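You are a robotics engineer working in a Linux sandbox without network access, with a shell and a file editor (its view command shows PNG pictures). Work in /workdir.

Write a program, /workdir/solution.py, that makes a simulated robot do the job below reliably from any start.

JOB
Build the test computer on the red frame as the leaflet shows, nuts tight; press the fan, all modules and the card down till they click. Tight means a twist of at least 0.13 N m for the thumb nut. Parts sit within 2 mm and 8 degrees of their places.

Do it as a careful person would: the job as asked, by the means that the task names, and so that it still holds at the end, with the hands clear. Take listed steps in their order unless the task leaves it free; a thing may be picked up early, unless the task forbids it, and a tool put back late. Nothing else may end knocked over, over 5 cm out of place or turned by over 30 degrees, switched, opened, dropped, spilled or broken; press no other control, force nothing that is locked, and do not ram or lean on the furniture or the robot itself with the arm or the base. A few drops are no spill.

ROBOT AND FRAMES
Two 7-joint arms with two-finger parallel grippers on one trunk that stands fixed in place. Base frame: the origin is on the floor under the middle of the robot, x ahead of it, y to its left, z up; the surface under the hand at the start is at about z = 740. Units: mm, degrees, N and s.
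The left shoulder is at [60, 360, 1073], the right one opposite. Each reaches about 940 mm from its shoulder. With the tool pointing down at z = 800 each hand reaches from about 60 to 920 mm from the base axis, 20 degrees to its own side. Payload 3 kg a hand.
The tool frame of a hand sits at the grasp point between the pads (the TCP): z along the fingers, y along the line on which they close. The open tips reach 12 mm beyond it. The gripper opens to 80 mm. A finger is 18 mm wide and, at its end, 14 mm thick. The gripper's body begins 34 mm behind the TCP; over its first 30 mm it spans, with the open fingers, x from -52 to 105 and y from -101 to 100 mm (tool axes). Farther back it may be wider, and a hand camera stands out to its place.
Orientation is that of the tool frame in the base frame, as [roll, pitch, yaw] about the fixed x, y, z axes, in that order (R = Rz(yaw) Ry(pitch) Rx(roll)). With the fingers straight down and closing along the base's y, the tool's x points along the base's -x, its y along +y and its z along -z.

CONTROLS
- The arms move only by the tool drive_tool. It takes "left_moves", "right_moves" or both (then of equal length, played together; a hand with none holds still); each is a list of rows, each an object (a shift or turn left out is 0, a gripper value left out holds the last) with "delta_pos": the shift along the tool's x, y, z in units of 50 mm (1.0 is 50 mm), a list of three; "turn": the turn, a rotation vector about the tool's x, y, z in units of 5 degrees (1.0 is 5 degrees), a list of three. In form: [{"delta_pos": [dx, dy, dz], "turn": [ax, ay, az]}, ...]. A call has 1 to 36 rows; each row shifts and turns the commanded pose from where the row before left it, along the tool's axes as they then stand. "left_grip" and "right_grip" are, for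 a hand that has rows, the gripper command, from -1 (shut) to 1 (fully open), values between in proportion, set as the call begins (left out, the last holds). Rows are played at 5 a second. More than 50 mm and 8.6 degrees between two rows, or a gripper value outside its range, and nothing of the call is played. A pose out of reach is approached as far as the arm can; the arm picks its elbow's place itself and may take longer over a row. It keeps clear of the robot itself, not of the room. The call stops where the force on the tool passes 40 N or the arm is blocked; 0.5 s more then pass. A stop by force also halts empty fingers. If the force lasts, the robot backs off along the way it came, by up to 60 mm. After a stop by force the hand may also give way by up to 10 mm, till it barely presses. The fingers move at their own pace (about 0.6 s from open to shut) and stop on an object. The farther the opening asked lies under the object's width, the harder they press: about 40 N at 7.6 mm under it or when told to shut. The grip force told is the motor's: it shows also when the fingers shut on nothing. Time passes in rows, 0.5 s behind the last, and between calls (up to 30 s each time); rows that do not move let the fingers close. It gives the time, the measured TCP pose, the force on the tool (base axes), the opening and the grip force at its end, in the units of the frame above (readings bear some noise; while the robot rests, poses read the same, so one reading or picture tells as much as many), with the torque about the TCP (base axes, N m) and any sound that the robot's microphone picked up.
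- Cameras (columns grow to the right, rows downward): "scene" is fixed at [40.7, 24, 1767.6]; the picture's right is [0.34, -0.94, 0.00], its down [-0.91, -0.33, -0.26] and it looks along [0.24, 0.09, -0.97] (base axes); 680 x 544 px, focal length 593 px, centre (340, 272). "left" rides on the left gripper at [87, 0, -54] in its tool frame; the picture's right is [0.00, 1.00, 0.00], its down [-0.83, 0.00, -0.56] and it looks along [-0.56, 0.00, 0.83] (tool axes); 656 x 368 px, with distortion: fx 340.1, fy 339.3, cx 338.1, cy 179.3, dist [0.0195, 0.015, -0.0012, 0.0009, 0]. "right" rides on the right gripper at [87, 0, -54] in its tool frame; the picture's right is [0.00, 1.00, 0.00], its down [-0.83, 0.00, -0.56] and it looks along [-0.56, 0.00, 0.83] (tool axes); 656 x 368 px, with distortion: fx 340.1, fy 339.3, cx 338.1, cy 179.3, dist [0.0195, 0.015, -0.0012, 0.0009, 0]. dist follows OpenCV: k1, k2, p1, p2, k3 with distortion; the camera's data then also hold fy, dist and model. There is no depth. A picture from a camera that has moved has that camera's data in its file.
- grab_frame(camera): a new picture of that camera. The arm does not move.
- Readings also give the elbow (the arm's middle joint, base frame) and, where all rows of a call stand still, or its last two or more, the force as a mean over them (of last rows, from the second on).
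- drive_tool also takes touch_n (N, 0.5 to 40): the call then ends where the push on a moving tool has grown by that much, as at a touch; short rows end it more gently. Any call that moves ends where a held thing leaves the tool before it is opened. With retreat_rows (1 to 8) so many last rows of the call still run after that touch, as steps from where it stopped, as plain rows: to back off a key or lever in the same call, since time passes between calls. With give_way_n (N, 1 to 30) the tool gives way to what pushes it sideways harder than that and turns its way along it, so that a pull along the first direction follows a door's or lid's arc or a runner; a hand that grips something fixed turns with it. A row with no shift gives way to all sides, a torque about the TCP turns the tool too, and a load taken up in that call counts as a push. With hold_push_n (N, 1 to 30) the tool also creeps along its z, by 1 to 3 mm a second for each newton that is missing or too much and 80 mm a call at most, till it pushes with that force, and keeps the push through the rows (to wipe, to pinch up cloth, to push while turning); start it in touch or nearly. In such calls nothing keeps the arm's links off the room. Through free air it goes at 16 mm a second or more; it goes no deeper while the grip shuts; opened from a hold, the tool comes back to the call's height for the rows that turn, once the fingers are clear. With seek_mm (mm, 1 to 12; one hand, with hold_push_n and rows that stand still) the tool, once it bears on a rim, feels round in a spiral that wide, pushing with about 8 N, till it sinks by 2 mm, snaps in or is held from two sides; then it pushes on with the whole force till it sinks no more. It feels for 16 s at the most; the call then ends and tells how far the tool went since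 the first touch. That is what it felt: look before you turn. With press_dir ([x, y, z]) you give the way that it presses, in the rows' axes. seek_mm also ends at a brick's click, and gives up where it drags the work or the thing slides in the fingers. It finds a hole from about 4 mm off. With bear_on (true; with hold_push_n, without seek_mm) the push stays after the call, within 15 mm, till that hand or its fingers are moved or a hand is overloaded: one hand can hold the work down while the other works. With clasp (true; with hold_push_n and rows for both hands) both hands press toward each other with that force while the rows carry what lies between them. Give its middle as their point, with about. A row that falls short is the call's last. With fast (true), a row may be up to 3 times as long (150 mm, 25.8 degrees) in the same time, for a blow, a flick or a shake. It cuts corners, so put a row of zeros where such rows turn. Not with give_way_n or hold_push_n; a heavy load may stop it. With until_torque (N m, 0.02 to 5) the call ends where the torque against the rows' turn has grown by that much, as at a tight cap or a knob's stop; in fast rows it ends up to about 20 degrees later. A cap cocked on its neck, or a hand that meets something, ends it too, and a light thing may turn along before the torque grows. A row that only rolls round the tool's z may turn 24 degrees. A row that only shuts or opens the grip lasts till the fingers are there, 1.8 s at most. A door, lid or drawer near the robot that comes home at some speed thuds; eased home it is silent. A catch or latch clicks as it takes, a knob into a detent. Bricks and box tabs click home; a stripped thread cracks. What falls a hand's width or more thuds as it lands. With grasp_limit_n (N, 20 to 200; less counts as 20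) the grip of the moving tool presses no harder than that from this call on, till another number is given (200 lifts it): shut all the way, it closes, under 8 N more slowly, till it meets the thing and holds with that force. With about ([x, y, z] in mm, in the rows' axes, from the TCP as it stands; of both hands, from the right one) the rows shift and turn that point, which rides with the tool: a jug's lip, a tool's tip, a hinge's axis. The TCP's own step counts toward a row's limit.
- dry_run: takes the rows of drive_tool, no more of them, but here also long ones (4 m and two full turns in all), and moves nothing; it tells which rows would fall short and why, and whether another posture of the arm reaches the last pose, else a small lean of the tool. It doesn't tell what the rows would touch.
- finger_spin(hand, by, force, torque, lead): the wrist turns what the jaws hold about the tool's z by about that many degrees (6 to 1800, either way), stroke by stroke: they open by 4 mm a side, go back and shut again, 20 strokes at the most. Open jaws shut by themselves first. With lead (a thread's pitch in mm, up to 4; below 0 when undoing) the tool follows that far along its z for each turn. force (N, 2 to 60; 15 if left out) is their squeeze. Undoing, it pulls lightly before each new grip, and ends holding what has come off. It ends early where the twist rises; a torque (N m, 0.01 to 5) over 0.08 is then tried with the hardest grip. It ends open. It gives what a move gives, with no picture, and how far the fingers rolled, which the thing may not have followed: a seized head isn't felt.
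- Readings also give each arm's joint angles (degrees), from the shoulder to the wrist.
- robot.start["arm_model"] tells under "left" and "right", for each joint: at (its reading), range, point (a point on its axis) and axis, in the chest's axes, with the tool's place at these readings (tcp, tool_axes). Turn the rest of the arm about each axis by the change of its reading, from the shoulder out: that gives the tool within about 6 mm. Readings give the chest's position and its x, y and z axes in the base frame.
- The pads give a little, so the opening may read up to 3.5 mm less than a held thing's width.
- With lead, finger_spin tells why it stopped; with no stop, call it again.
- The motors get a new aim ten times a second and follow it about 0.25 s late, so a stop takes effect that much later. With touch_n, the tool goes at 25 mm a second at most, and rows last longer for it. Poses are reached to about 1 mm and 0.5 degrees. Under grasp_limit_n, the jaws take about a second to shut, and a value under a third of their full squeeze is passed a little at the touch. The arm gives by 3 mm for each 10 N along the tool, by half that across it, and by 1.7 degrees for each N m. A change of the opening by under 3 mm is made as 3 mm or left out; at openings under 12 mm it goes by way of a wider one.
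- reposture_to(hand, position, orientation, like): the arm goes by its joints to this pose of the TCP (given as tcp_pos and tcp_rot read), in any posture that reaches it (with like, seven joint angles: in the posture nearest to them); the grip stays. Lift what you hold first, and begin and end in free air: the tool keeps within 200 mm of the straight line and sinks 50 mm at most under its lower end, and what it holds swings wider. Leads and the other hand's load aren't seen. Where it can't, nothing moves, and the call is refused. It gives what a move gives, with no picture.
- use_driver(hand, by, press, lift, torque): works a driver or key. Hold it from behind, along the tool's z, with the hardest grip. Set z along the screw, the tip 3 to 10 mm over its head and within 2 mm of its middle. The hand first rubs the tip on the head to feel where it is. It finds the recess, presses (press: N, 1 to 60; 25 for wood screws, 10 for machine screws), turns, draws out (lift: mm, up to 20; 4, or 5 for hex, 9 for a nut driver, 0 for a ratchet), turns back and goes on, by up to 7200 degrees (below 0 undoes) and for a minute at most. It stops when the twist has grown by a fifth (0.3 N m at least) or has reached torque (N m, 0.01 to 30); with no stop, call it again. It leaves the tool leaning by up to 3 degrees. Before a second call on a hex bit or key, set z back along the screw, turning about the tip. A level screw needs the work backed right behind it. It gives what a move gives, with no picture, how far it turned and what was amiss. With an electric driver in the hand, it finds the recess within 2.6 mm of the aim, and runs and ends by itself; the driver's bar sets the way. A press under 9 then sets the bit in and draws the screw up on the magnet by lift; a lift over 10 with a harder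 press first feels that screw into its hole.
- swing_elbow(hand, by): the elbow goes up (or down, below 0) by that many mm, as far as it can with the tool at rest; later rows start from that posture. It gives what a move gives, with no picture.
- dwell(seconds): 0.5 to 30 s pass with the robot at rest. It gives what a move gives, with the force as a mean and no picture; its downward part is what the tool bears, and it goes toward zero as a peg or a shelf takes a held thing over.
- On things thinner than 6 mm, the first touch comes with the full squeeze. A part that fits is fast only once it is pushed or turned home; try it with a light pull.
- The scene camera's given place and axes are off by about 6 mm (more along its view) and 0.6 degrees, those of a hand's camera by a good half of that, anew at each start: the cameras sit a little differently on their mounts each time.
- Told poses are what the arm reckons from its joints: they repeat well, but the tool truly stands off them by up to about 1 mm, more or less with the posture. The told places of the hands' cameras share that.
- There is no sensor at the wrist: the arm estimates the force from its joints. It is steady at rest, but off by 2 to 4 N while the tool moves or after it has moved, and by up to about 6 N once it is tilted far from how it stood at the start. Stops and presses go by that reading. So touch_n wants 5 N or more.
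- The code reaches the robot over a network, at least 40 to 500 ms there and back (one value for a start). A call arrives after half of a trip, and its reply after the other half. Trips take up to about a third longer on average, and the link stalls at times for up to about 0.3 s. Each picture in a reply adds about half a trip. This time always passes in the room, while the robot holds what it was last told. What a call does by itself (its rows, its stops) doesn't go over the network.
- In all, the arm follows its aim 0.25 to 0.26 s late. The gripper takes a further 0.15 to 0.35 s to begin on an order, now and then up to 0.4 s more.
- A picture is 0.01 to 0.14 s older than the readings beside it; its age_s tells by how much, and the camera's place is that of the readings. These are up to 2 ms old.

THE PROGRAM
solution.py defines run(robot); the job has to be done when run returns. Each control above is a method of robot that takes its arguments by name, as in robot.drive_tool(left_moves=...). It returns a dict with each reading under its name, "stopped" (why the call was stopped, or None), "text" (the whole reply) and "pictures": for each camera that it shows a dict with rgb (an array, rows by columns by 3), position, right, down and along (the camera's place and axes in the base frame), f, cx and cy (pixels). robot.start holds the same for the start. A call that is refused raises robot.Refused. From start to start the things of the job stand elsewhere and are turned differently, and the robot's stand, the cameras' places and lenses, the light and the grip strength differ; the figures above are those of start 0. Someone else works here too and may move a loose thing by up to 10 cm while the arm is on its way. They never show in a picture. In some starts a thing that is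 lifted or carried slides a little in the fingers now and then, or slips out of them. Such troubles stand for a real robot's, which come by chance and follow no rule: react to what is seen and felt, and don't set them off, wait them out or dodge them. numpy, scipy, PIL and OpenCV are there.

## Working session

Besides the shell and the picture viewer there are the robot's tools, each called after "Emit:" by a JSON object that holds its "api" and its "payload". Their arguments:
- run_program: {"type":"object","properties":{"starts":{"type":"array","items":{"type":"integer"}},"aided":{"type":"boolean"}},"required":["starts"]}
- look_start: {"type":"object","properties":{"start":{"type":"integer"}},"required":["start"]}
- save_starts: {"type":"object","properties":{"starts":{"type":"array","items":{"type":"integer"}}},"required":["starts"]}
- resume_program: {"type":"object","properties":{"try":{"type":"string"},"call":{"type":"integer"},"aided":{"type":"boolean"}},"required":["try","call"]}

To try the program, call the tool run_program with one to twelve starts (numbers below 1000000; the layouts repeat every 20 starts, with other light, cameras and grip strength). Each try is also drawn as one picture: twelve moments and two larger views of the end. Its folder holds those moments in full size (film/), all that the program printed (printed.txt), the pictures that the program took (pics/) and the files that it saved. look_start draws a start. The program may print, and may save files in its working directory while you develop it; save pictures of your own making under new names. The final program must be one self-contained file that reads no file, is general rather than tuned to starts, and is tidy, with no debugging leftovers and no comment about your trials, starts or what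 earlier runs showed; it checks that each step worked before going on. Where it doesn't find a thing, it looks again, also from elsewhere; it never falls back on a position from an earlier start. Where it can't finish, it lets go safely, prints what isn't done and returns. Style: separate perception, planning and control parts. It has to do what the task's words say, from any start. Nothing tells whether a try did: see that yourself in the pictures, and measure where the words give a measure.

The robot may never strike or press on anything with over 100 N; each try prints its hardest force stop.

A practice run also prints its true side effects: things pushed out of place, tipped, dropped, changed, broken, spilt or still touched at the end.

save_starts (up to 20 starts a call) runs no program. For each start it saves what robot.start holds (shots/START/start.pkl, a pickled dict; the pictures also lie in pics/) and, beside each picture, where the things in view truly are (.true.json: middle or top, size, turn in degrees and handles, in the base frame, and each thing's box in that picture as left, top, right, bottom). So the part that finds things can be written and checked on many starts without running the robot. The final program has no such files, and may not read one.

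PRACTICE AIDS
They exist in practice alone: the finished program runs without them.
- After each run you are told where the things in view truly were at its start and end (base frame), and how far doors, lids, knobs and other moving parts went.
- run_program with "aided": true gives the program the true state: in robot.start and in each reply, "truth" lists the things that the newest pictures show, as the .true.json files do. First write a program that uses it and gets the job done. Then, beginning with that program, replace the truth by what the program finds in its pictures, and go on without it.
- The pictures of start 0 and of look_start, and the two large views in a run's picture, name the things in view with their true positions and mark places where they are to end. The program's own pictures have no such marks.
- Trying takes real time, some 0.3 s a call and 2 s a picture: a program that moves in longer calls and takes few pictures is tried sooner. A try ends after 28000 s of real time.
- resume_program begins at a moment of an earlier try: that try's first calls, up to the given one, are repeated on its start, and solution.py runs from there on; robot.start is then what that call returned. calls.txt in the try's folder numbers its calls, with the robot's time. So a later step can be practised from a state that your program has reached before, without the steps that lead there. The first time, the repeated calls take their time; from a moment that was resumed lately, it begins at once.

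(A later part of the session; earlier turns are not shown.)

```bash
cd /workdir && cat dev/tools.py dev/t_plan.py dev/t_find.py dev/build.sh dev/py dev/dm.py; cat /tmp/s1.py; cat dev/x_common.py
```

```text
import sys,os,subprocess,glob,pickle,json,time
sys.path.insert(0,'/workdir/dev')
subprocess.run(['/workdir/dev/build.sh','/tmp/sol.py']);sys.path.insert(0,'/tmp')
from sol import *
import sol
from geo import load_pic
from mont import mont
np.set_printoptions(precision=2,suppress=True,linewidth=170)
def draw(shot,bodies,others=(),zoom=3,pad=15,reach=2,box_=None):
    T=[Trace(shot,b,list(others)+list(bodies)+shot.riders) for b in bodies]
    px=np.concatenate([shot.project(apply(t.body.pose,t.local)) for t in T]) if T else np.zeros((0,2))
    if box_ is None:
        if len(px): lo=np.maximum(px.min(0)-pad,0).astype(int);hi=np.minimum(px.max(0)+pad,shot.size).astype(int)
        else: lo,hi=np.zeros(2,int),shot.size
    else: lo,hi=np.array(box_[:2]),np.array(box_[2:])
    if isinstance(zoom,tuple): zoom=min(zoom[0]/(hi-lo)[0],zoom[1]/(hi-lo)[1])
    im=(np.clip(shot.raw*shot.lens.balance,0,1)**0.75*255).astype('uint8')[lo[1]:hi[1],lo[0]:hi[0]]
    im=cv2.resize(im,None,fx=zoom,fy=zoom,interpolation=cv2.INTER_CUBIC)
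    for t in T:
        if not len(t.local): continue
        t.search(reach);e=t.errors()[0];p=(shot.project(apply(t.body.pose,t.local))-lo+0.5)*zoom-0.5
        for q,ee,w,wo in zip(p,e,t.weight,t.worth):
            good=abs(ee)<1 and w>0.3*wo
            cv2.circle(im,(int(round(q[0])),int(round(q[1]))),1,(0,255,0) if good else (255,0,255),-1 if wo>0.5 else 1)
    return im
def ba_shots(pk,keys=None):
    C=pickle.load(open(pk,'rb'));out={};L=Lens()
    for k,c in C.items():
        out[k]=Shot(dict(rgb=c.rgb,position=c.p,down=c.R[1],along=c.R[2],f=c.K[0,0],fy=c.K[1,1],cx=c.K[0,2],cy=c.K[1,2],dist=c.dist),L)
        out[k].riders=[Body(Shape(box((-200,200),(23.5,60),(90,91),'hole',False)),out[k].pose)]
    return out
def refine(body,shots,others=(),rounds=3,reach=3,names=None,sig=1.0):
    """fits every face of every solid; prints the results"""
    S=body.shape;n=len(S.low);lo0,hi0=S.low.copy(),S.high.copy()
    for it in range(rounds):
        T=[Trace(s,body,list(others)+s.riders) for s in shots];[t.search(reach if it<rounds-1 else 2) for t in T]
        A=[];E=[];W=[]
        for t in T:
            if not len(t.local): continue
            e,g,P=t.errors();g=g@body.pose[:3,:3];i=t.source[:,0].astype(int);f=t.source[:,1:4]
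            J=np.zeros((len(e),n,2,3));r=np.arange(len(e));J[r,i,0]=g*(1-f);J[r,i,1]=g*f
            A.append(J.reshape(len(e),-1));E.append(e);W.append(t.weight)
        A,E,W=np.concatenate(A),np.concatenate(E),np.concatenate(W)
        cur=np.stack([S.low-lo0,S.high-hi0],1).ravel();x=np.zeros(n*6)
        for sc in (3,2,1,0.8):
            w=W/(1+((E-A@x)/sc)**2)**2/0.64;H=(A.T*w)@A+np.eye(n*6)/sig**2
            x=np.linalg.solve(H,(A.T*w)@E-cur/sig**2)
        x=x.reshape(n,2,3);S.low=S.low+x[:,0];S.high=S.high+x[:,1]
    sd=np.sqrt(np.diag(np.linalg.inv(H))).reshape(n,2,3)
    for i in range(n):
        if S.traced[i]:
            print(' ',i,MATERIAL_NAMES[S.material[i]],'  '.join('(%s)'%','.join('%.1f%s'%(v[i,a],'?' if sd[i,k,a]>0.25 else '') for k,v in enumerate((S.low,S.high))) for a in range(3)))
    res=S.low,S.high;S.low,S.high=lo0,hi0
    return res
MOUNT=frame_from([-0.8262,0,-0.5635],[-0.5635,0,0.8262],[86.5,0,-53.7])
def shot_of(f,lens,gap=80):
    s=Shot(load_pic(f),lens);s.tool=s.told@inverse(MOUNT);s.riders=[Body(fingers(gap),s.tool)];s.name=f.split('/')[-1][:-4];return s
def balance(lens,shots,frame):
    pts=apply(frame.pose,[(u,v,-10) for u in np.arange(-150,200,10.) for v in (-125,-115,-105)])
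    cs=[]
    for s in shots:
        px=s.project(pts);px=px[s.inside(px,5)&(px[:,1]<260)]
        if len(px): cs.append(s.colours(px[None])[0])
    lens.balance=lens.balance*0.45/np.median(np.concatenate(cs),0)
def mount_of(start,side):
    s=pickle.load(open(f'/workdir/shots/{start}/start.pkl','rb'))
    T=shift(*s[side+'_tcp_pos']);T[:3,:3]=Rotation.from_euler('xyz',s[side+'_tcp_rot'],degrees=True).as_matrix()
    return inverse(T)@Shot(s['pictures'][side],Lens()).told
def run_shots(run,side,start,gap=80,first=1):
    L=Lens();M=mount_of(start,side);S=[shot_of(f,L) for f in sorted(glob.glob(f'/workdir/runs/{run}/pics/*_{side}.png'))[first:]]
    for s in S: s.tool=s.told@inverse(M);s.riders=[Body(fingers(gap),s.tool)]
    return L,S
def last(n=1): return sorted(glob.glob('/workdir/runs/*'))[-n]
def survey(k):
    """shots, frame, truth of the survey on layout k"""
    P,out,TR=pickle.load(open(glob.glob(f'/workdir/runs/01[45]_start{k}/survey.pkl')[0],'rb'));L={}
    for side,(o,b,_) in out.items(): L[side]=Lens();L[side].offset,L[side].balance=o,b
    S=[]
    for side,p,m in P:
        s=Shot(p,L[side]);s.tool=s.told@inverse(m);s.riders=[Body(fingers(80),s.tool)];s.side=side;S.append(s)
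    T={}
    for t in TR: T[t['name'],tuple(np.round(np.array(t['centre'][:2])/3))]=t
    return S,Body(FRAME,out['left'][2]),list(T.values())
def bright(s): return (np.clip(s.raw*s.lens.balance,0,1)**0.8*255).astype('uint8')
LAYOUTS=[0,1,2,3,4,5,6,7,8,9,10,11,12,13,14,16]
from tools import *
class A:
    def __init__(s,side,st):
        chest=frame_from(*st["chest axes"][1:],st["chest position"]);s.side=side;s.kinematics=Kinematics(st["arm_model"][side],chest);s.parked=False;s.held=None;s.wanted=None
def scene_of(k):
    f=f'/tmp/scene{k}.pkl';names={v.name:v for v in KIT}
    if not os.path.exists(f):
        S,F,T=survey(k);F.pose[2,3]=758;sc=Scene(F);V=TopView(S,sc)
        for kind,n in KIT.items(): sc.loose+=find_parts(kind,n,S,V,sc)[:n]
        pickle.dump((F.pose,[(p.kind.name,p.pose) for p in sc.loose]),open(f,'wb'))
    F,P=pickle.load(open(f,'rb'));sc=Scene(Body(FRAME,F));sc.loose=[Part(names[n],p) for n,p in P];return sc
def job(k):
    sc=scene_of(k);st=pickle.load(open(f'/workdir/shots/{k}/start.pkl','rb'));arms=[A(s,st) for s in ('left','right')];pl=Planner(sc,arms);out=[];t0=time.time()
    for step in STEPS:
        ps=[p for p in sc.loose if p.kind is step.kind];s='-'
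        if ps:
            p=ps[0];s=''
            for _ in range(4):
                t1=time.time();P=pl.plan(p,step)
                if P.cost==np.inf: s+='FAIL';break
                s+='%s%d'%(P.arm.side[0].upper(),P.cost)+('^%d'%lean_of(p.pose@P.grip.pose) if lean_of(p.pose@P.grip.pose)>10 else '')+('(%ds)'%(time.time()-t1) if time.time()-t1>5 else '')
                if P.meeting is not None: s+='H x%d'%P.second.grip.pinch.pose[0,3]
                if P.rest is None: break
                t=Part(p.kind,P.rest);s+='>t%d>'%t.tilt;p.pose=placed(turn('y',90*(t.tilt>45)),P.rest[:3,3]);p.pose=raised(p.pose,-sc.drop(p))
            sc.loose.remove(p)
        sc.built.append(Part(step.kind,sc.seat(step)));out.append(step.kind.name.split()[-1][:3]+':'+s if step.kind not in (SPACERS,NUTS) else s)
    return f'{k} {time.time()-t0:.0f}s '+' '.join(out)
if __name__=='__main__':
    from multiprocessing import Pool
    cv2.setNumThreads(1)
    for r in Pool(2).imap(job,[int(a) for a in sys.argv[1:]] or LAYOUTS): print(r,flush=True)
from tools import *
NAMES={'nylon spacer':SPACERS,'thumb nut':NUTS,'blue main board':BOARDS,'processor':PROCESSORS,'alloy heat sink':SINKS,'test drive':DRIVES,'clock cell':CELLS,'cooler fan':FANS,'green memory module':MEMORIES,'power module':POWERS,'network card':CARDS}
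def one(k,S,F,T):
    t0=time.time();sc=Scene(F);V=TopView(S,sc);out=[]
    for kind,n in KIT.items():
        P=find_parts(kind,n,S,V,sc);sc.loose+=P[:n];tr=[t for t in T if NAMES.get(t['name']) is kind];r=[]
        for i,p in enumerate(P[:n+1]):
            d=[np.linalg.norm(np.array(t['centre'])[:2]-p.middle[:2]) for t in tr]
            s='%d'%(p.score*100)
            if i>=n: s='('+s+')'
            elif d:
                t=tr[np.argmin(d)];tilt=angle_between(p.pose[:3,2],UP)
                if kind is SPACERS: tilt=min(tilt,180-tilt);t=dict(t,tilt=min(t['tilt'],180-t['tilt']))
                if min(d)>4: s+='!%d'%min(d)
                elif abs(tilt-t['tilt'])>6: s+='/t%d:%d'%(tilt,t['tilt'])
            r.append(s)
        out.append(kind.name[-4:]+' '+' '.join(r)+' MISS'*max(0,n-len(P)))
    im=(np.clip(V.colours,0,1)**0.8*255).astype('uint8');im=np.ascontiguousarray(im)
    for p in sc.loose:
        q=apply(inverse(sc.mat.pose),p.cloud)[:,:2]+(480,300);cv2.polylines(im,[cv2.convexHull(q.astype(np.int32))],True,(255,0,255))
    cv2.imwrite(f'/tmp/top{k}.png',im[...,::-1])
    return f'{k} {time.time()-t0:.0f}s '+' | '.join(out)
def job(k): return one(k,*survey(k))
if __name__=='__main__':
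    from multiprocessing import Pool
    cv2.setNumThreads(1)
    for r in Pool(2).imap(job,[int(a) for a in sys.argv[1:]] or LAYOUTS): print(r,flush=True)
#!/bin/bash
# build.sh out [extra files]: concatenates src
cd /workdir; out=$1; shift
python3 - "$out" "$@" <<'P'
import sys,glob
fs=sorted(glob.glob('src/*.py'))+sys.argv[2:]
open(sys.argv[1],'w').write('\n\n\n'.join(open(f).read().strip('\n') for f in fs)+'\n')
P
#!/bin/bash
PYTHONPATH=/workdir/dev:$PYTHONPATH exec python3 "$@"
import sys,glob,re;sys.path.insert(0,'/workdir/dev')
from mont import mont
from PIL import Image
import numpy as np
d=sys.argv[3] if len(sys.argv)>3 else sorted(glob.glob('/workdir/runs/*'))[-1]
if not d.startswith('/'): d=sorted(glob.glob('/workdir/runs/'+d+'*'))[-1]
fs=[f for f in sorted(glob.glob(d+'/d[0-9]*.png')) if re.search(sys.argv[1],f.split('/')[-1])]
cols=int(sys.argv[2]) if len(sys.argv)>2 else 4
w=1900//cols;it=[]
for f in fs[:cols*cols+cols]:
    im=Image.open(f);s=min(w/im.width,w*0.66/im.height);it.append((np.array(im.resize((int(im.width*s),int(im.height*s)),Image.BICUBIC)),None,f.split('/')[-1][:-4]))
mont(it,'/tmp/m1.png',cols=cols,gamma=1)
def patches(shot, mask, height):
    found = []
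    for outline in cv2.findContours(mask.astype(np.uint8), cv2.RETR_EXTERNAL, cv2.CHAIN_APPROX_NONE)[0]:
        if len(outline) > 8:
            rays = shot.rays(outline[:, 0])
            points = shot.eye + rays * (height - shot.eye[2]) / rays[:, 2:]
            middle, sides, angle = cv2.minAreaRect(points[:, :2].astype(np.float32))
            found.append((np.array(middle), max(sides), min(sides), angle + 90 * (sides[1] > sides[0])))
    return found
def viewpoint(arm, target, distance, pitch, yaw=0):
    for lean, twist in sorted(itertools.product(range(-40, 41, 10), range(-180, 181, 15)), key=lambda d: 2*abs(d[0]) + abs(d[1])):
        tool = viewpose(arm, target, yaw + twist, distance, pitch + lean)
        if arm.kinematics.posture(tool)[1] > 6:
            log('view',arm.side,target,lean,twist);return tool
def run(robot):
    import time
    t0=time.time();x=X(robot);L,Q=x.L,x.Q;TR=[];P=[]
    def look(a,*v):
        a.swing(viewpoint(a,*v));s=a.look();TR.extend(x.R['truth']);P.append((a.side,x.R['pictures'][a.side],a.mount));return s
    L.swing(placed(DOWN,(350,600,1020)))
    h=look(Q,np.array([520,30,740.]),460,34)
    best=(0,None)
    for m,a,b,ang in patches(h,likeness(tint(h.raw),'red')>0.5,758):
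        if 200<a<300 and 150<b<230:
            for k in (0,180):
                F=Body(FRAME,shift(*m,758)@turn('z',ang+k)@shift(-28));g=fit(F,[h],np.array([8,8,3,0,0,3.]),reaches=(12,4,2));log(m,a,b,ang+k,g,F.pose[:3,3])
                if g>best[0]: best=(g,F)
    F=best[1];out={}
    for a,sg in ((Q,-1),(L,1)):
        if a is L: Q.swing(placed(DOWN,(350,-600,1020)))
        S=[h] if a is Q else []
        views=[(apply(F.pose,(28-sg*270,-48,-10)),330,34),(apply(F.pose,(28-sg*40,-48,-10)),330,34),(apply(F.pose,(28,0,0)),240,10,-80*sg)]
        for v in (views if a is L else views[::-1]): S.append(look(a,*v))
        pts=apply(F.pose,[(u,v,-10) for u in np.arange(-150,200,10.) for v in (-125,-115,-105)]);cs=[]
        for s in S:
            px=s.project(pts);px=px[s.inside(px,5)&(px[:,1]<260)]
            if len(px): cs.append(s.colours(px[None])[0])
        a.lens.balance=0.45/np.median(np.concatenate(cs),0)
        log('calib',calibrate(a.lens,S,F),difference(a.lens.offset,np.eye(4)),F.pose[:3,3],a.lens.balance)
        out[a.side]=(a.lens.offset,a.lens.balance,F.pose)
    pickle.dump((P,out,TR),open('survey.pkl','wb'));log(t0,time.time(),x.R['clock'])
import pickle
LOG=open('log.txt','w')
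np.set_printoptions(precision=2,suppress=True,linewidth=170)
def log(*a): print(*a,file=LOG,flush=True)
def viewpose(arm,target,yaw,dist,pitch):
    T=turn('z',yaw)@turn('y',pitch)@DOWN
    C=T@arm.mount
    return placed(T,np.array(target)-C[:3,2]*dist-C[:3,3])
from PIL import Image
def draw(shot,bodies,others=(),zoom=(640,420),pad=25,reach=2):
    T=[Trace(shot,b,list(others)+list(bodies)+shot.riders) for b in bodies]
    px=np.concatenate([shot.project(apply(t.body.pose,t.local)) for t in T])
    if len(px): lo=np.maximum(px.min(0)-pad,0).astype(int);hi=np.minimum(px.max(0)+pad,shot.size).astype(int)
    else: lo,hi=np.zeros(2,int),shot.size
    zoom=min(zoom[0]/(hi-lo)[0],zoom[1]/(hi-lo)[1])
    im=(np.clip(shot.raw*shot.lens.balance,0,1)**0.75*255).astype('uint8')[lo[1]:hi[1],lo[0]:hi[0]]
    im=cv2.resize(im,None,fx=zoom,fy=zoom,interpolation=cv2.INTER_CUBIC)
    for t in T:
        if not len(t.local): continue
        t.search(reach);e=t.errors()[0];p=(shot.project(apply(t.body.pose,t.local))-lo+0.5)*zoom-0.5
        for q,ee,w,wo in zip(p,e,t.weight,t.worth):
            cv2.circle(im,(int(round(q[0])),int(round(q[1]))),1,(0,255,0) if abs(ee)<1 and w>0.3*wo else (255,0,255),-1 if wo>0.5 else 1)
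    return im
NS=[0]
def show(tag,shot,bodies,others=(),**k):
    NS[0]+=1;Image.fromarray(draw(shot,bodies,others,**k)).save('d%03d_%s.png'%(NS[0],tag))
class Count:
    def __init__(s,r,x): s.r,s.x=r,x;s.start=r.start;s.Refused=r.Refused
    def __getattr__(s,n):
        s.x.n+=1;return getattr(s.r,n)
class X:
    def __init__(s,robot,first=None):
        s.n=0;robot=Count(robot,s);s.R=dict(pickle.load(open(first,'rb')) if first else robot.start);s.robot=robot;s.L=Arm(robot,'left',s.R);s.Q=Arm(robot,'right',s.R);s.B={};s.R.update(robot.start)
    def save(s,name):
        pickle.dump(({a.side:(a.lens.offset,a.lens.balance,a.mount) for a in (s.L,s.Q)},{k:b.pose for k,b in s.B.items()}),open(name+'.pkl','wb'));log('saved',name,s.R['clock'],'call',s.n)
    def load(s,f):
        A,B=pickle.load(open(f,'rb'))
        for a in (s.L,s.Q): a.lens.offset,a.lens.balance,a.mount=A[a.side]
        s.B={k:Body(globals()[k.rstrip('0123456789').upper()],p) for k,p in B.items()}
    def truth(s,name,near=None):
        t=[x for x in s.R['truth'] if x['name']==name]
        if near is not None: t.sort(key=lambda x:np.linalg.norm(np.array(x['centre'][:2])-near[:2]))
        return t
    def calib(s,a,c):
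        S=[];sg=-1 if a.side=='left' else 1
        for yaw,dist,pitch in ((0,330,30),(80*sg,240,10),(-60*sg,240,10)):
            a.swing(viewpose(a,c,yaw,dist,pitch));S.append(a.look())
        F=Body(FRAME,shift(c[0],c[1]+28,758)@turn('z',-90))
        pts=apply(F.pose,[(u,v,-10) for u in np.arange(-150,200,10.) for v in (-125,-115,-105)]);cs=[]
        for h in S:
            px=h.project(pts);px=px[h.inside(px,5)&(px[:,1]<260)]
            if len(px): cs.append(h.colours(px[None])[0])
        a.lens.balance=0.45/np.median(np.concatenate(cs),0)
        log('calib',calibrate(a.lens,S,F),difference(a.lens.offset,np.eye(4)),F.pose[:3,3]);s.B['frame']=F
    def travel(s,a,T,z=880):
        P=a.pose
        if P[2,3]<z-5: a.glide(placed(P,(*P[:2,3],z)))
        a.swing(placed(T,(*T[:2,3],max(z,T[2,3]))))
        if T[2,3]<z: a.glide(T)
    def others(s): return list(s.B.values())
    def pick(s,a,key,grip,opening,free=(6,6,1.5,1,1,5),up=55,tname=None,**kw):
        b=s.B[key];s.travel(a,shift(0,0,up)@b.pose@grip);S=[a.look()]
        if tname:
            t=s.truth(tname,b.pose[:3,3])
            if t and 10<np.linalg.norm(np.array(t[0]['centre'][:2])-b.middle[:2])<105:
                b.pose=shift(*(np.array(t[0]['centre'])-b.middle))@b.pose;log('moved');s.travel(a,shift(0,0,up)@b.pose@grip);S=[a.look()]
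        p0=b.pose;g=fit(b,S,np.array(free,float),s.others(),(20,5,3,2));log(key,'fit1 %.2f'%g,difference(b.pose,p0),b.pose[:3,3]);show(key,S[0],[b],s.others())
        if abs(a.gap-opening)>3: a.set_gap(opening)
        a.glide(shift(0,0,14)@b.pose@grip);S.append(a.look())
        p0=b.pose;g=fit(b,S,np.array([2,2,1.5,1,1,2.]),s.others(),(5,3,2));log(key,'fit2 %.2f'%g,difference(b.pose,p0),b.pose[:3,3]);show(key,S[1],[b],s.others())
        ok=a.glide(b.pose@grip,stride=5,touch_n=8);a.settle(b.pose@grip,0.5)
        log(' at grip',ok,difference(a.pose,b.pose@grip),a.reading('force'))
        before=inverse(a.pose)@b.pose
        a.set_gap(0,**kw);log(' closed',a.gap,a.reading('finger_force'),a.reading('force'),difference(a.pose,b.pose@grip),s.R['clock'])
        if a.gap<1 and tname:
            a.set_gap(opening);a.glide(shift(0,0,130)@a.pose);a.look();t=s.truth(tname,b.pose[:3,3]);log('EMPTY',t[:1])
            b.pose=shift(*(np.array(t[0]['centre'])-b.middle))@b.pose
            return s.pick(a,key,grip,opening,free,up,tname,**kw)
        s.held=Body(b.shape,inverse(a.pose)@b.pose);del s.B[key];s.key=key
        s.inhand(a,a.look(),'closed')
        a.glide(shift(0,0,25)@a.pose,stride=6);log(' lifted',a.gap,a.reading('force'))
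    def inhand(s,a,shot,tag,free=(0.7,0.7,0.3,0.7,1.5,1)):
        h=shot.seen_from_tool();p0=s.held.pose;g=fit(s.held,[h],np.array(free),[],(5,3,2))
        log(' inhand',tag,'%.2f'%g,difference(s.held.pose,p0),s.held.pose[:3,3]);show(s.key+'_'+tag,h,[s.held])
    def hover(s,a,base,seat,low,high=55,z=880,free=(.7,.7,.7,.1,.1,.2)):
        T=lambda up:shift(0,0,up)@base.pose@seat@inverse(s.held.pose)
        s.travel(a,T(high),z);S=[]
        for up in (high,low):
            if up!=high: a.glide(T(up),stride=20)
            S.append(a.look());s.inhand(a,S[-1],'hover%d'%up)
            S[-1].riders.append(Body(s.held.shape,S[-1].tool@s.held.pose))
            p0=base.pose;g=fit(base,S,np.array(free),s.others(),(4,2,2));log(' base %.2f'%g,difference(base.pose,p0))
        show(s.key+'_base',S[-1],[base],s.others(),zoom=(980,550))
        a.settle(T(low));log(' settled',difference(a.pose,T(low)),a.reading('force'))
        return T(0)
    def down(s,a,T,over=1.0,stride=3,**kw):
        P=a.pose;a.drive(a.rows_to(shift(0,0,T[2,3]-over-P[2,3])@P,stride),**kw);s.tell(a,T,'down')
    def tell(s,a,T,tag):
        log('  ',tag,difference(a.pose,T),'F',a.reading('force'),'gap',a.gap,'t',s.R['clock'],[l[:150].replace('the force on the tool changed by as much as was asked; the commanded pose now lies on the row','TOUCH')[:150] for l in s.extra()])
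    def extra(s):
        return [l for l in s.R['text'].split('\n') if not l.startswith(('clock','left_','right_','chest','left joints','right joints','truth'))]
    def release(s,a,gap,up=40):
        s.B[s.key]=Body(s.held.shape,a.pose@s.held.pose)
        a.set_gap(gap);a.glide(shift(0,0,up)@a.pose,stride=15)
    def check(s,a,base,seat,tname):
        b=s.B[s.key];b.pose=base.pose@seat;h=a.look();g=fit(b,[h],np.array([1,1,3,1,1,2.]),s.others(),(6,3,2))
        log(' check %.2f'%g,difference(b.pose,base.pose@seat),[(t['centre'],t['yaw'],t['tilt'],t['foot_top_z']) for t in s.truth(tname,b.middle)[:1]]);show(s.key+'_done',h,[b],s.others())
def top(x,y,z,yaw): return shift(x,y,z)@turn('z',yaw)@DOWN
```

View /workdir/start0/pics/000_scene.png

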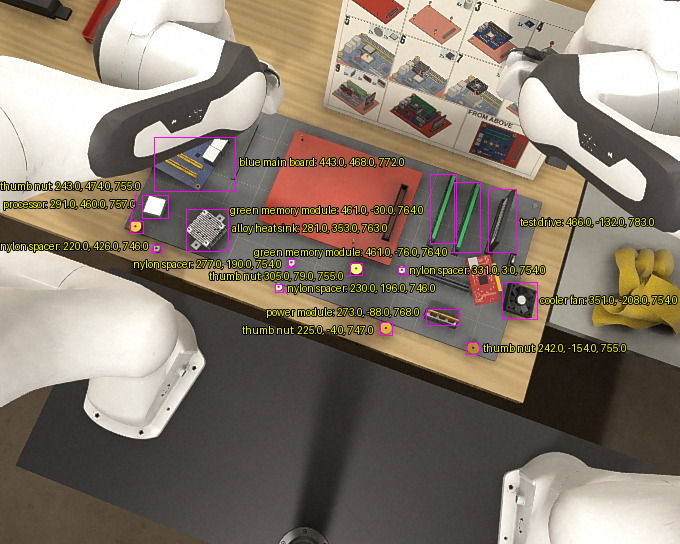

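```bash
cd /workdir && ls runs runs/017_start6 runs/017_start6/pics | head -120; cat /tmp/x4.py; cat runs/017_start6/log.txt | cut -c1-220 | head -120
```

```text
runs:
002_start0
003_start0
004_start15
004_start16
005_start9
006_start9
007_start9
008_start9
009_start6
010_start6
011_start17
011_start6
012_start6
013_start6
014_start0
014_start1
014_start2
014_start3
015_start10
015_start11
015_start12
015_start13
015_start14
015_start16
015_start4
015_start5
015_start6
015_start7
015_start8
015_start9
016_start6
017_start6

runs/017_start6:
calls.txt
cell.pkl
d001_nut0.png
d002_nut0.png
d003_nut0_closed.png
d004_nut0_hover55.png
d005_nut0_hover11.png
d006_nut0_base.png
d007_nut0_done.png
d008_processor.png
d009_processor.png
d010_processor_closed.png
d011_processor_hover55.png
d012_processor_hover10.png
d013_processor_base.png
d014_processor_seated.png
d015_processor_done.png
d016_cell.png
d017_cell.png
d018_cell_closed.png
d019_cell_hover55.png
d020_cell_hover13.png
d021_cell_base.png
d022_cell_seated.png
d023_cell_done.png
d024_sink.png
d025_sink.png
d026_sink_closed.png
d027_sink_hover55.png
d028_sink_hover15.png
d029_sink_base.png
d030_sink_seated.png
d031_sink_done.png
d032_fan.png
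d033_fan.png
d034_fan_closed.png
d035_fan_hover55.png
d036_fan_hover13.png
d037_fan_base.png
d038_fan_seated.png
d039_fan_done.png
d040_memory0.png
d041_memory0.png
d042_memory0_closed.png
d043_memory0_hover55.png
d044_memory0_hover13.png
d045_memory0_base.png
d046_memory0_seated.png
d047_memory0_done.png
d048_drive.png
d049_drive.png
d050_drive_closed.png
d051_drive_hover55.png
d052_drive_hover22.png
d053_drive_base.png
d054_drive_seated.png
d055_drive_done.png
d056_power.png
d057_power.png
d058_power_closed.png
drive.pkl
fan.pkl
film
film.png
log.txt
memory0.pkl
nut0.pkl
nut0_on.pkl
pics
printed.txt
processor.pkl
sink.pkl
solution.py

runs/017_start6/pics:
159_left.json
159_left.png
163_left.json
163_left.png
166_left.json
166_left.png
171_left.json
171_left.png
176_left.json
176_left.png
import time,traceback
def roll(a,deg,step=24):
    n=int(np.ceil(abs(deg)/step));return [{"turn":[0,0,deg/n/5]}]*n
def nut(x,a,B,k,p,h):
    x.B[k]=Body(NUT,shift(*p))
    x.pick(a,k,top(0,0,10.5,0),34,free=(6,6,1.5,.1,.1,.1),tname='thumb nut')
    seat=shift(*h,10)@turn('z',90)
    T=x.hover(a,B,seat,11)
    x.down(a,T,0,stride=2,touch_n=14);x.save(k+'_on')
    P=a.pose;head=bearing(P[:3,3]-a.kinematics.shoulder);log('head',head,a.kinematics.low[6],a.kinematics.high[6])
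    y0=head+(87 if a.side=='left' else 177);yaw=bearing(-P[:3,0]);tot=0;z=P[2,3]
    def fix(yaw):
        G=top(P[0,3],P[1,3],z,yaw);m=inverse(a.pose)@G
        return [{"delta_pos":(m[:3,3]/50).tolist(),"turn":(rotation_vector(m)*(1,1,0)/5).tolist()}]
    def now(exp): return exp+wrapped(bearing(-a.pose[:3,0])-exp)
    def info(t): log('  ',t,'tot %.0f'%tot,a.pose[:3,3]-P[:3,3],'lean %.1f'%angle_between(a.pose[:3,2],-UP),'F',a.reading('force'),'T',a.reading('ft_torque')*100,'gap',a.gap,a.reading('finger_force'),'q',a.reading('joint angles')[[2,6]],'t',x.R['clock'],int(time.time()%1000),[l[:70] for l in x.extra()])
    for s in range(12):
        if s or yaw-(y0-264)<30:
            a.drive([{}]+fix(yaw)+roll(a,yaw-y0),gap=27);yaw=now(y0)
            if s<2: info('back')
        r=a.drive([{}]+roll(a,yaw-(y0-264)),gap=17,until_torque=0.07)
        y1=now(yaw-130) if r['stopped'] else now(y0-264);tot+=yaw-y1;z-=(yaw-y1)/360*0.7;yaw=y1;info('fwd')
        if r['stopped']: break
    a.drive([{}]+fix(yaw)+roll(a,yaw-y0),gap=27);yaw=y0;a.set_gap(0);info('shut')
    for s in range(14):
        a.drive(roll(a,8,4)+[{},{}]);tot+=8;info('slow')
        if abs(a.reading('ft_torque')[2])>0.2: break
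    x.release(a,34);x.check(a,B,seat,'thumb nut');x.save(k)
def put(x,a,B,k,shape,pose,grip,opening,seat,low,name,forces,free=(4,4,1.5,1,1,3),rel=None,z=900):
    x.B[k]=Body(shape,pose)
    x.pick(a,k,grip,opening,free=free)
    a.glide(shift(0,0,15)@a.pose)
    T=x.hover(a,B,seat,low,z=z)
    for f in forces:
        x.down(a,T,f*0.3+1,stride=2,touch_n=f)
    x.inhand(a,a.look(),'seated',free=(1,1,2,1,1.5,1))
    x.release(a,rel or opening,50);x.check(a,B,seat,name);x.save(k)
def run(robot):
    x=X(robot,'/workdir/shots/6/start.pkl');L,Q=x.L,x.Q;x.load('/workdir/runs/013_start6/board.pkl');B=x.B['board'];F=x.B['frame'];H=shift(526,28,758)@turn('z',-90);x.B['holders']=Body(HOLDERS,H)
    nut(x,L,B,'nut0',(381,168,758),HOLES[0])
    put(x,L,B,'processor',PROCESSOR,shift(391,310,755)@turn('z',-85),top(0,0,10.5,0),50,shift(-10,-6,2.4),10,'processor',(8,))
    L.swing(placed(DOWN,(350,600,1020)))
    put(x,Q,B,'cell',CELL,H@shift(353,-10,-10)@turn('z',90),top(0,0,24,0),16,shift(-24,-44,0),13,'clock cell',(8,16,26,38),free=(2,2,1,2,2,2))
    put(x,Q,B,'sink',SINK,shift(355,85,748)@turn('z',25),top(0,0,29,0),62,shift(-10,-6,7.4),15,'alloy heat sink',(8,16,26))
    put(x,Q,B,'fan',FAN,shift(637,-345,757)@turn('z',-5)@shift(0,0,-7.5),top(0,0,15,90),64,shift(-10,-6,31.4),13,'cooler fan',(8,16,26,38),free=(4,4,3,10,10,3))
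    put(x,Q,B,'memory0',MEMORY,H@shift(208,35,-10)@turn('z',90),top(0,0,34,0),18,shift(0,64,0),13,'green memory module',(8,16,26,38),free=(2,2,1,2,2,1))
    put(x,Q,F,'drive',DRIVE,H@shift(310,40,-10),top(0,0,62,90),20,shift(130,0,0),22,'test drive',(8,16,26,38),free=(2,2,1,2,2,1),z=920)
    put(x,Q,B,'power',POWER,H@shift(266,-153,-10),top(0,0,36,0),24,shift(52,-42,0),16,'power module',(8,16,26,38),free=(2,2,1,2,2,1))
nut0 fit1 0.82 [ 0.44  0.01 -0.07 -0.   -0.   -0.  ] [381.44 168.01 757.93]
nut0 fit2 0.84 [-0.48  0.08  0.78 -0.12  0.15 -0.02] [380.97 168.09 758.71]
 at grip True [ 0.   -0.31 -0.31 -0.28 -0.05  0.02] [-0.4 -1.6  2.5]
 closed 18.7 38.1 [-0.4 -1.6  2.8] [-0.1  -0.41 -0.31 -0.28 -0.05  0.02] 180.7
 inhand closed 0.84 [ 0.2  -0.39  0.1  -0.08  0.23  0.01] [ 0.11  0.08 10.29]
 lifted 18.7 [ 0.1 -0.5 -0.4]
 inhand hover55 0.75 [-0.01 -0.02  0.02 -0.03  0.04  0.01] [ 0.1   0.05 10.3 ]
 base 0.79 [ 0.11  0.22 -0.17  0.01 -0.01 -0.04]
 inhand hover11 0.72 [ 0.02  0.01  0.05 -0.07  0.45  0.  ] [ 0.12  0.06 10.35]
 base 0.73 [ 0.02 -0.07 -0.07  0.03  0.01  0.  ]
 settled [-0.38  0.02  0.15  0.24 -0.04  0.18] [ 1.5 -1.2  1.2]
   down [-0.18  0.32  4.75  0.24  0.06  0.08] F [ 1.5 -2.   1.4] gap 18.5 t 196.4 ["stopped in row 6 (left hand): TOUCH's line, as far along as th"]
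saved nut0_on 196.4 call 23
head -25.060833755065776 -209.0 119.0
   fwd tot 5 [0. 0. 0.] lean 0.6 F [ 0.  -2.5  0.5] T [27. -8.  3.] gap 18.7 19.9 q [ 1.7 21.3] t 197.6 297 ['stopped in row 3 (left hand): the torque grew by the amount asked; the']
   shut tot 5 [ 0.   0.1 -0.2] lean 0.2 F [ 1.7 -2.2  2.4] T [20.  7.  3.] gap 18.2 37.9 q [-11.   78.8] t 200.9 302 []
   slow tot 13 [ 0.   0.1 -0.2] lean 0.2 F [ 0.  -2.   0.4] T [ 23. -28.   1.] gap 18.2 37.9 q [-9.5 72. ] t 202.3 307 []
   slow tot 21 [-0.1  0.1 -0.2] lean 0.1 F [ 0.  -1.8  0.7] T [ 13. -18.  -6.] gap 18.2 38.4 q [-8.  65.2] t 203.8 314 []
   slow tot 29 [-0.1  0.1 -0.2] lean 0.1 F [-1.  -2.3  0.2] T [ 17. -16. -10.] gap 18.2 37.6 q [-6.5 58.4] t 205.3 320 []
   slow tot 37 [-0.1  0.1 -0.2] lean 0.0 F [ 1.7 -2.   0.8] T [23.  1.  2.] gap 18.2 38.2 q [-5.  51.6] t 206.7 326 []
   slow tot 45 [-0.2  0.1 -0.2] lean 0.1 F [2.2 0.5 2. ] T [-7.  1.  2.] gap 18.2 37.5 q [-3.5 44.7] t 208.2 332 []
   slow tot 53 [-0.2  0.2 -0.3] lean 0.1 F [ 1.3 -1.4  1.8] T [ 23. -11. -12.] gap 18.2 38.0 q [-1.9 38. ] t 209.7 337 []
   slow tot 61 [-0.2  0.2 -0.3] lean 0.1 F [ 1.  -0.3  2.6] T [14.  2. 10.] gap 18.2 38.3 q [-0.4 31.1] t 211.1 342 []
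   slow tot 69 [-0.2  0.3 -0.3] lean 0.1 F [ 0.3 -1.2  2.1] T [11. -5. -5.] gap 18.2 37.9 q [ 1.2 24.1] t 212.6 348 []
   slow tot 77 [-0.2  0.3 -0.3] lean 0.2 F [ 1.2 -1.6  0.5] T [14. -3.  8.] gap 18.2 37.9 q [ 2.7 17.3] t 214.0 353 []
   slow tot 85 [-0.2  0.3 -0.3] lean 0.2 F [ 0.8 -1.5  0.7] T [10. -1.  5.] gap 18.2 38.0 q [ 4.3 10.4] t 215.5 359 []
   slow tot 93 [-0.2  0.4 -0.3] lean 0.1 F [-1.2  0.1  0.9] T [ 30. -11.   6.] gap 18.2 37.7 q [5.9 3.4] t 217.0 365 []
   slow tot 101 [-0.1  0.4 -0.3] lean 0.1 F [-1.4  0.4  1.3] T [ 11. -12.  -5.] gap 18.2 37.5 q [ 7.4 -3.4] t 218.4 371 []
   slow tot 109 [-0.1  0.4 -0.4] lean 0.1 F [-0.6 -0.8  1.4] T [29. -6.  3.] gap 18.2 37.9 q [  9.  -10.5] t 219.9 377 []
   slow tot 117 [-0.1  0.4 -0.4] lean 0.0 F [-1.3 -0.1  2.3] T [ 34. -15.  -4.] gap 18.2 37.7 q [ 10.5 -17.1] t 221.3 383 []
 check 0.69 [ 0.06 -0.29  3.63  0.06  0.07  0.01] [([604.0, 105.0, 783.0], 26.0, 0, [775.0, 790.0])]
saved nut0 223.9 call 43
processor fit1 0.56 [-0.4  -2.12 -1.61  0.52 -0.09 -0.37] [390.6  307.88 753.39]
processor fit2 0.63 [ 0.12 -0.74  0.36  0.28 -0.01  0.14] [390.71 307.14 753.75]
 at grip True [-0.19 -0.2   0.05 -0.    0.06 -0.07] [-0.1  0.   1.4]
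 closed 36.2 38.2 [-0.2  0.1  1.1] [-0.09 -0.2  -0.05 -0.    0.06 -0.07] 236.6
 inhand closed 0.59 [ 0.91 -0.18  0.16  0.21 -0.09  0.14] [ 1.1  -0.06 10.62]
 lifted 36.2 [-0.4  0.3  1. ]
 inhand hover55 0.56 [-0.02 -0.08 -0.03  0.15  0.03  0.05] [ 1.07 -0.14 10.59]
 base 0.68 [-0.07 -1.43 -0.04  0.11 -0.09  0.08]
 inhand hover10 0.59 [ 0.08  0.   -0.02  0.16  0.23  0.07] [ 1.15 -0.13 10.57]
 base 0.60 [-0.04 -0.01 -0.05  0.1  -0.01  0.  ]
 settled [-0.2   0.18  0.36  0.15  0.34 -0.15] [-2.  -2.9  2.5]
   down [ 0.1  -0.32 -1.14  0.05  0.34 -0.05] F [ 0.7 -3.9  6.5] gap 36.2 t 249.9 []
 inhand seated 0.48 [ 0.21 -0.03 -0.17  0.2  -0.09  0.  ] [ 1.36 -0.16 10.4 ]
 check 0.18 [-0.44  0.38 -1.61 -0.02  0.06  0.7 ] [([508.0, 38.0, 776.0], -88.0, 0, [774.0, 779.0])]
saved processor 253.6 call 67
cell fit1 0.70 [ 0.54 -0.1   0.05  0.35  0.09 -0.28] [ 516.54 -325.1   748.05]
cell fit2 0.72 [-0.73  0.04 -0.71  0.05 -0.03 -0.04] [ 515.81 -325.07  747.33]
 at grip False [ 4.26  0.23 14.27  2.2  -1.06  0.44] [3.8 1.1 1.2]
 closed 0.0 29.6 [1.8 0.3 0. ] [ 3.26 -1.07 11.37  0.9  -0.46  0.23] 272.4
 inhand closed 0.46 [ 0.05 -0.19  0.01  0.01 -0.04 -0.16] [ 3.59  0.24 35.37]
 lifted 0.0 [-1.7 -1.1 -0.6]
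 inhand hover55 0.29 [-0.01 -0.61 -0.01 -0.18  0.02 -0.11] [ 3.57 -0.38 35.37]
 base 0.12 [ 0.5   0.74 -2.05  0.06  0.05  0.42]
 inhand hover13 0.11 [ 0.11 -0.35  0.02 -0.1  -0.08 -0.09] [ 3.68 -0.73 35.38]
 base 0.12 [ 0.06  0.75  0.35 -0.03  0.03  0.26]
 settled [ 0.31  0.2  -0.1   0.01 -0.25  0.08] [ 1.9 -1.7 -1.2]
   down [-0.09  0.3  -3.6   0.01 -0.25  0.08] F [0.9 1.7 2.4] gap 0.0 t 289.4 ['stops so far: 5, the hardest at 55 N']
   down [ 0.11  0.3  -5.9   0.01 -0.25  0.08] F [-0.6  2.2  1.2] gap 0.0 t 290.5 ['stops so far: 5, the hardest at 55 N']
   down [ 0.31  0.6  -8.4   0.01 -0.25  0.08] F [1.1 0.8 0. ] gap 0.0 t 291.5 ['stops so far: 5, the hardest at 55 N']
   down [ -0.09   0.5  -12.9    0.01  -0.25   0.08] F [ 0.1 -0.9  0.3] gap 0.0 t 292.8 ['stops so far: 5, the hardest at 55 N']
 inhand seated 0.05 [-0.17  0.32 -0.57  0.11  0.06  0.03] [ 3.51 -0.41 34.81]
 check 0.16 [-0.18  0.14 -1.   -0.02 -0.07  0.02] [([516.0, -325.0, 758.0], 0.0, 2, [748.0, 768.0])]
saved cell 296.0 call 101
sink fit1 0.63 [ 0.52 -0.09 -0.21  0.07 -0.32  0.17] [355.52  84.91 747.79]
sink fit2 0.63 [ 0.1  -0.12  0.09  0.08 -0.38 -0.06] [355.62  84.79 747.88]
 at grip True [ 0.33 -0.01 -0.37  0.02  0.33 -0.11] [ 1.7 -1.1  1.8]
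 closed 49.3 38.1 [ 1.4 -0.7  1.5] [ 0.33 -0.21 -0.37  0.02  0.33 -0.11] 308.2
 inhand closed 0.73 [-0.15 -0.31 -0.06 -0.14  0.32  0.06] [-0.09 -0.05 28.57]
 lifted 49.3 [ 2.2 -0.4 -2.1]
 inhand hover55 0.71 [-0.06 -0.06  0.05 -0.06 -0.06 -0.18] [-0.15 -0.11 28.61]
 base 0.08 [ 0.18  0.47 -0.63  0.   -0.01 -0.04]
 inhand hover15 0.70 [ 0.08  0.03 -0.02 -0.04 -0.12  0.2 ] [-0.07 -0.08 28.59]
 base 0.07 [ 0.15  0.14 -0.04  0.    0.    0.03]
 settled [ 0.6   0.15 -0.3  -0.01  0.13 -0.41] [ 1.4 -1.1 -0.8]
   down [ 0.7   0.25  1.6  -0.01  0.13 -0.41] F [0.5 0.8 0.7] gap 49.3 t 329.3 ['stops so far: 5, the hardest at 55 N', "stopped in row 10 (right hand): TOUCH's line, as far along as "]
   down [ 0.8   0.65  1.3  -0.3  -0.07 -0.41] F [-0.7 -0.2 15. ] gap 49.3 t 330.7 ['stops so far: 5, the hardest at 55 N']
   down [ 1.3   1.45  0.6   0.4  -0.07 -0.41] F [-9.5 -4.1 37. ] gap 49.4 t 332.6 ['stops so far: 5, the hardest at 55 N']
 inhand seated 0.66 [-0.28 -0.04 -0.37  0.08 -0.79  0.04] [-0.36 -0.12 28.22]
 check 0.24 [-0.06  0.61  0.28 -0.22 -0.13 -0.32] [([523.0, 40.0, 794.0], -90.0, 0, [778.0, 810.0])]
saved sink 336.3 call 132
fan fit1 0.42 [ 0.57  0.07  2.29  4.78  0.41 -0.36] [ 637.57 -344.93  751.79]
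fan fit2 0.34 [-0.03 -0.36  0.31  0.55  0.22  0.21] [ 637.54 -345.28  752.1 ]
 at grip True [ 0.1  -0.22  0.37 -0.15  0.1  -0.08] [ 1.9  0.1 -0.1]
 closed 49.1 38.1 [ 2.   0.  -0.1] [ 0.1  -0.12  0.37 -0.15  0.1  -0.08] 349.7
 inhand closed 0.26 [ 0.06 -0.11  0.03 -0.33 -0.26  0.09] [-0.06 -0.03 15.41]
 lifted 49.1 [ 0.6 -0.6 -0.5]
 inhand hover55 0.28 [ 0.11  0.05  0.01 -0.03 -0.48  0.04] [ 0.05  0.02 15.42]
 base 0.13 [ 0.29  0.57  0.01 -0.01  0.02  0.22]
 inhand hover13 0.28 [ 0.03 -0.05  0.01 -0.06 -0.31 -0.22] [ 0.08 -0.02 15.43]
 base 0.14 [-0.44  0.08  0.39 -0.03  0.01  0.32]
 settled [ 0.02 -0.36  0.88  0.14 -0.21  0.01] [ 1.2  0.6 -0.1]
   down [ 0.32  0.14  7.38  0.13 -0.11  0.01] F [0.2 1.3 0.8] gap 49.1 t 368.3 ['stops so far: 5, the hardest at 55 N', "stopped in row 7 (right hand): TOUCH's line, as far along as t"]
   down [-0.08  0.34  6.88 -0.27 -0.02  0.02] F [2.3 0.2 5.4] gap 49.1 t 370.2 ['stops so far: 5, the hardest at 55 N', "stopped in row 7 (right hand): TOUCH's line, as far along as t"]
   down [ 2.02  1.24  3.08 -0.07 -0.01  0.01] F [-0.9 -4.4 27.5] gap 49.1 t 372.5 ['stops so far: 5, the hardest at 55 N']
   down [ 3.42  1.94  2.18 -0.06 -0.51  0.01] F [ 1.5 -0.4  5.2] gap 49.1 t 374.3 ['heard: snap', 'stops so far: 6, the hardest at 55 N', 'stopped in row 6 (right hand): the force on the tool passed its limit at 45 N (th
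 inhand seated 0.58 [-0.84  0.    0.19 -0.02 -1.86  0.09] [-0.76 -0.02 15.61]
 check 0.23 [ 0.51  0.58  0.81  0.2  -0.01  0.13] [([524.0, 41.0, 810.0], -89.0, 0, [803.0, 818.0])]
saved fan 378.5 call 160
memory0 fit1 0.71 [-0.12  0.02  0.16 -0.03  0.18  0.01] [ 560.88 -179.98  748.16]
memory0 fit2 0.71 [-0.39 -0.18  0.48 -0.29  0.28  0.05] [ 560.49 -180.16  748.64]
 at grip True [ 0.03  0.07 -0.04  0.12 -0.16  0.14] [0.1 0.3 1.2]
 closed 5.0 38.1 [0.2 0.2 1.2] [ 0.03 -0.03 -0.04  0.12 -0.16  0.14] 388.8
 inhand closed 0.50 [-0.    0.05 -0.   -0.08 -0.13 -0.02] [ 0.13  0.   33.96]
 lifted 5.0 [ 0.2  0.4 -0.3]
 inhand hover55 0.69 [-0.03 -0.08 -0.01 -0.19  0.09 -0.12] [ 0.09 -0.08 33.95]
 base 0.11 [ 0.03  0.47  0.69 -0.05  0.02  0.11]
 inhand hover13 0.68 [-0.01  0.05 -0.01 -0.11 -0.04 -0.04] [ 0.08 -0.03 33.94]
 base 0.10 [-0.31  0.16 -0.02 -0.04  0.02  0.08]
 settled [-0.24  0.06  0.4   0.06 -0.11  0.37] [ 0.  -2.2  0.6]
   down [ 0.66 -0.04  1.8   0.16 -0.11  0.37] F [ 1.9  0.2 -0.2] gap 5.0 t 405.3 ['stops so far: 6, the hardest at 55 N', "stopped in row 9 (right hand): TOUCH's line, as far along as t"]
   down [ 0.56 -0.14  1.7   0.16 -0.11  0.37] F [ 1.1 -0.4  1.7] gap 5.0 t 407.2 ['stops so far: 6, the hardest at 55 N', "stopped in row 4 (right hand): TOUCH's line, as far along as t"]
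   down [ 0.86 -0.14  1.4   0.16 -0.21  0.37] F [-3.1 -4.5 22.5] gap 5.0 t 409.1 ['stops so far: 6, the hardest at 55 N']
   down [ 3.06  0.86  0.5   0.06 -0.11  0.37] F [0.5 1.2 3.8] gap 5.0 t 410.9 ['stops so far: 7, the hardest at 55 N', 'stopped in row 6 (right hand): the force on the tool passed its limit at 41 N (the readings are from
 inhand seated 0.51 [-0.26  0.15 -0.6   0.33  0.36 -0.38] [-0.18  0.12 33.34]
 check 0.01 [-0.01  0.   -0.    0.   -0.01  0.07] [([617.0, 33.0, 758.0], -88.0, 116, [748.0, 767.0])]
saved memory0 414.1 call 188
drive fit1 0.80 [ 0.14 -0.    0.14 -0.01 -0.07  0.09] [ 566.14 -282.    748.14]
drive fit2 0.70 [-0.16 -0.04  0.13  0.07  0.04  0.09] [ 565.98 -282.04  748.27]
```

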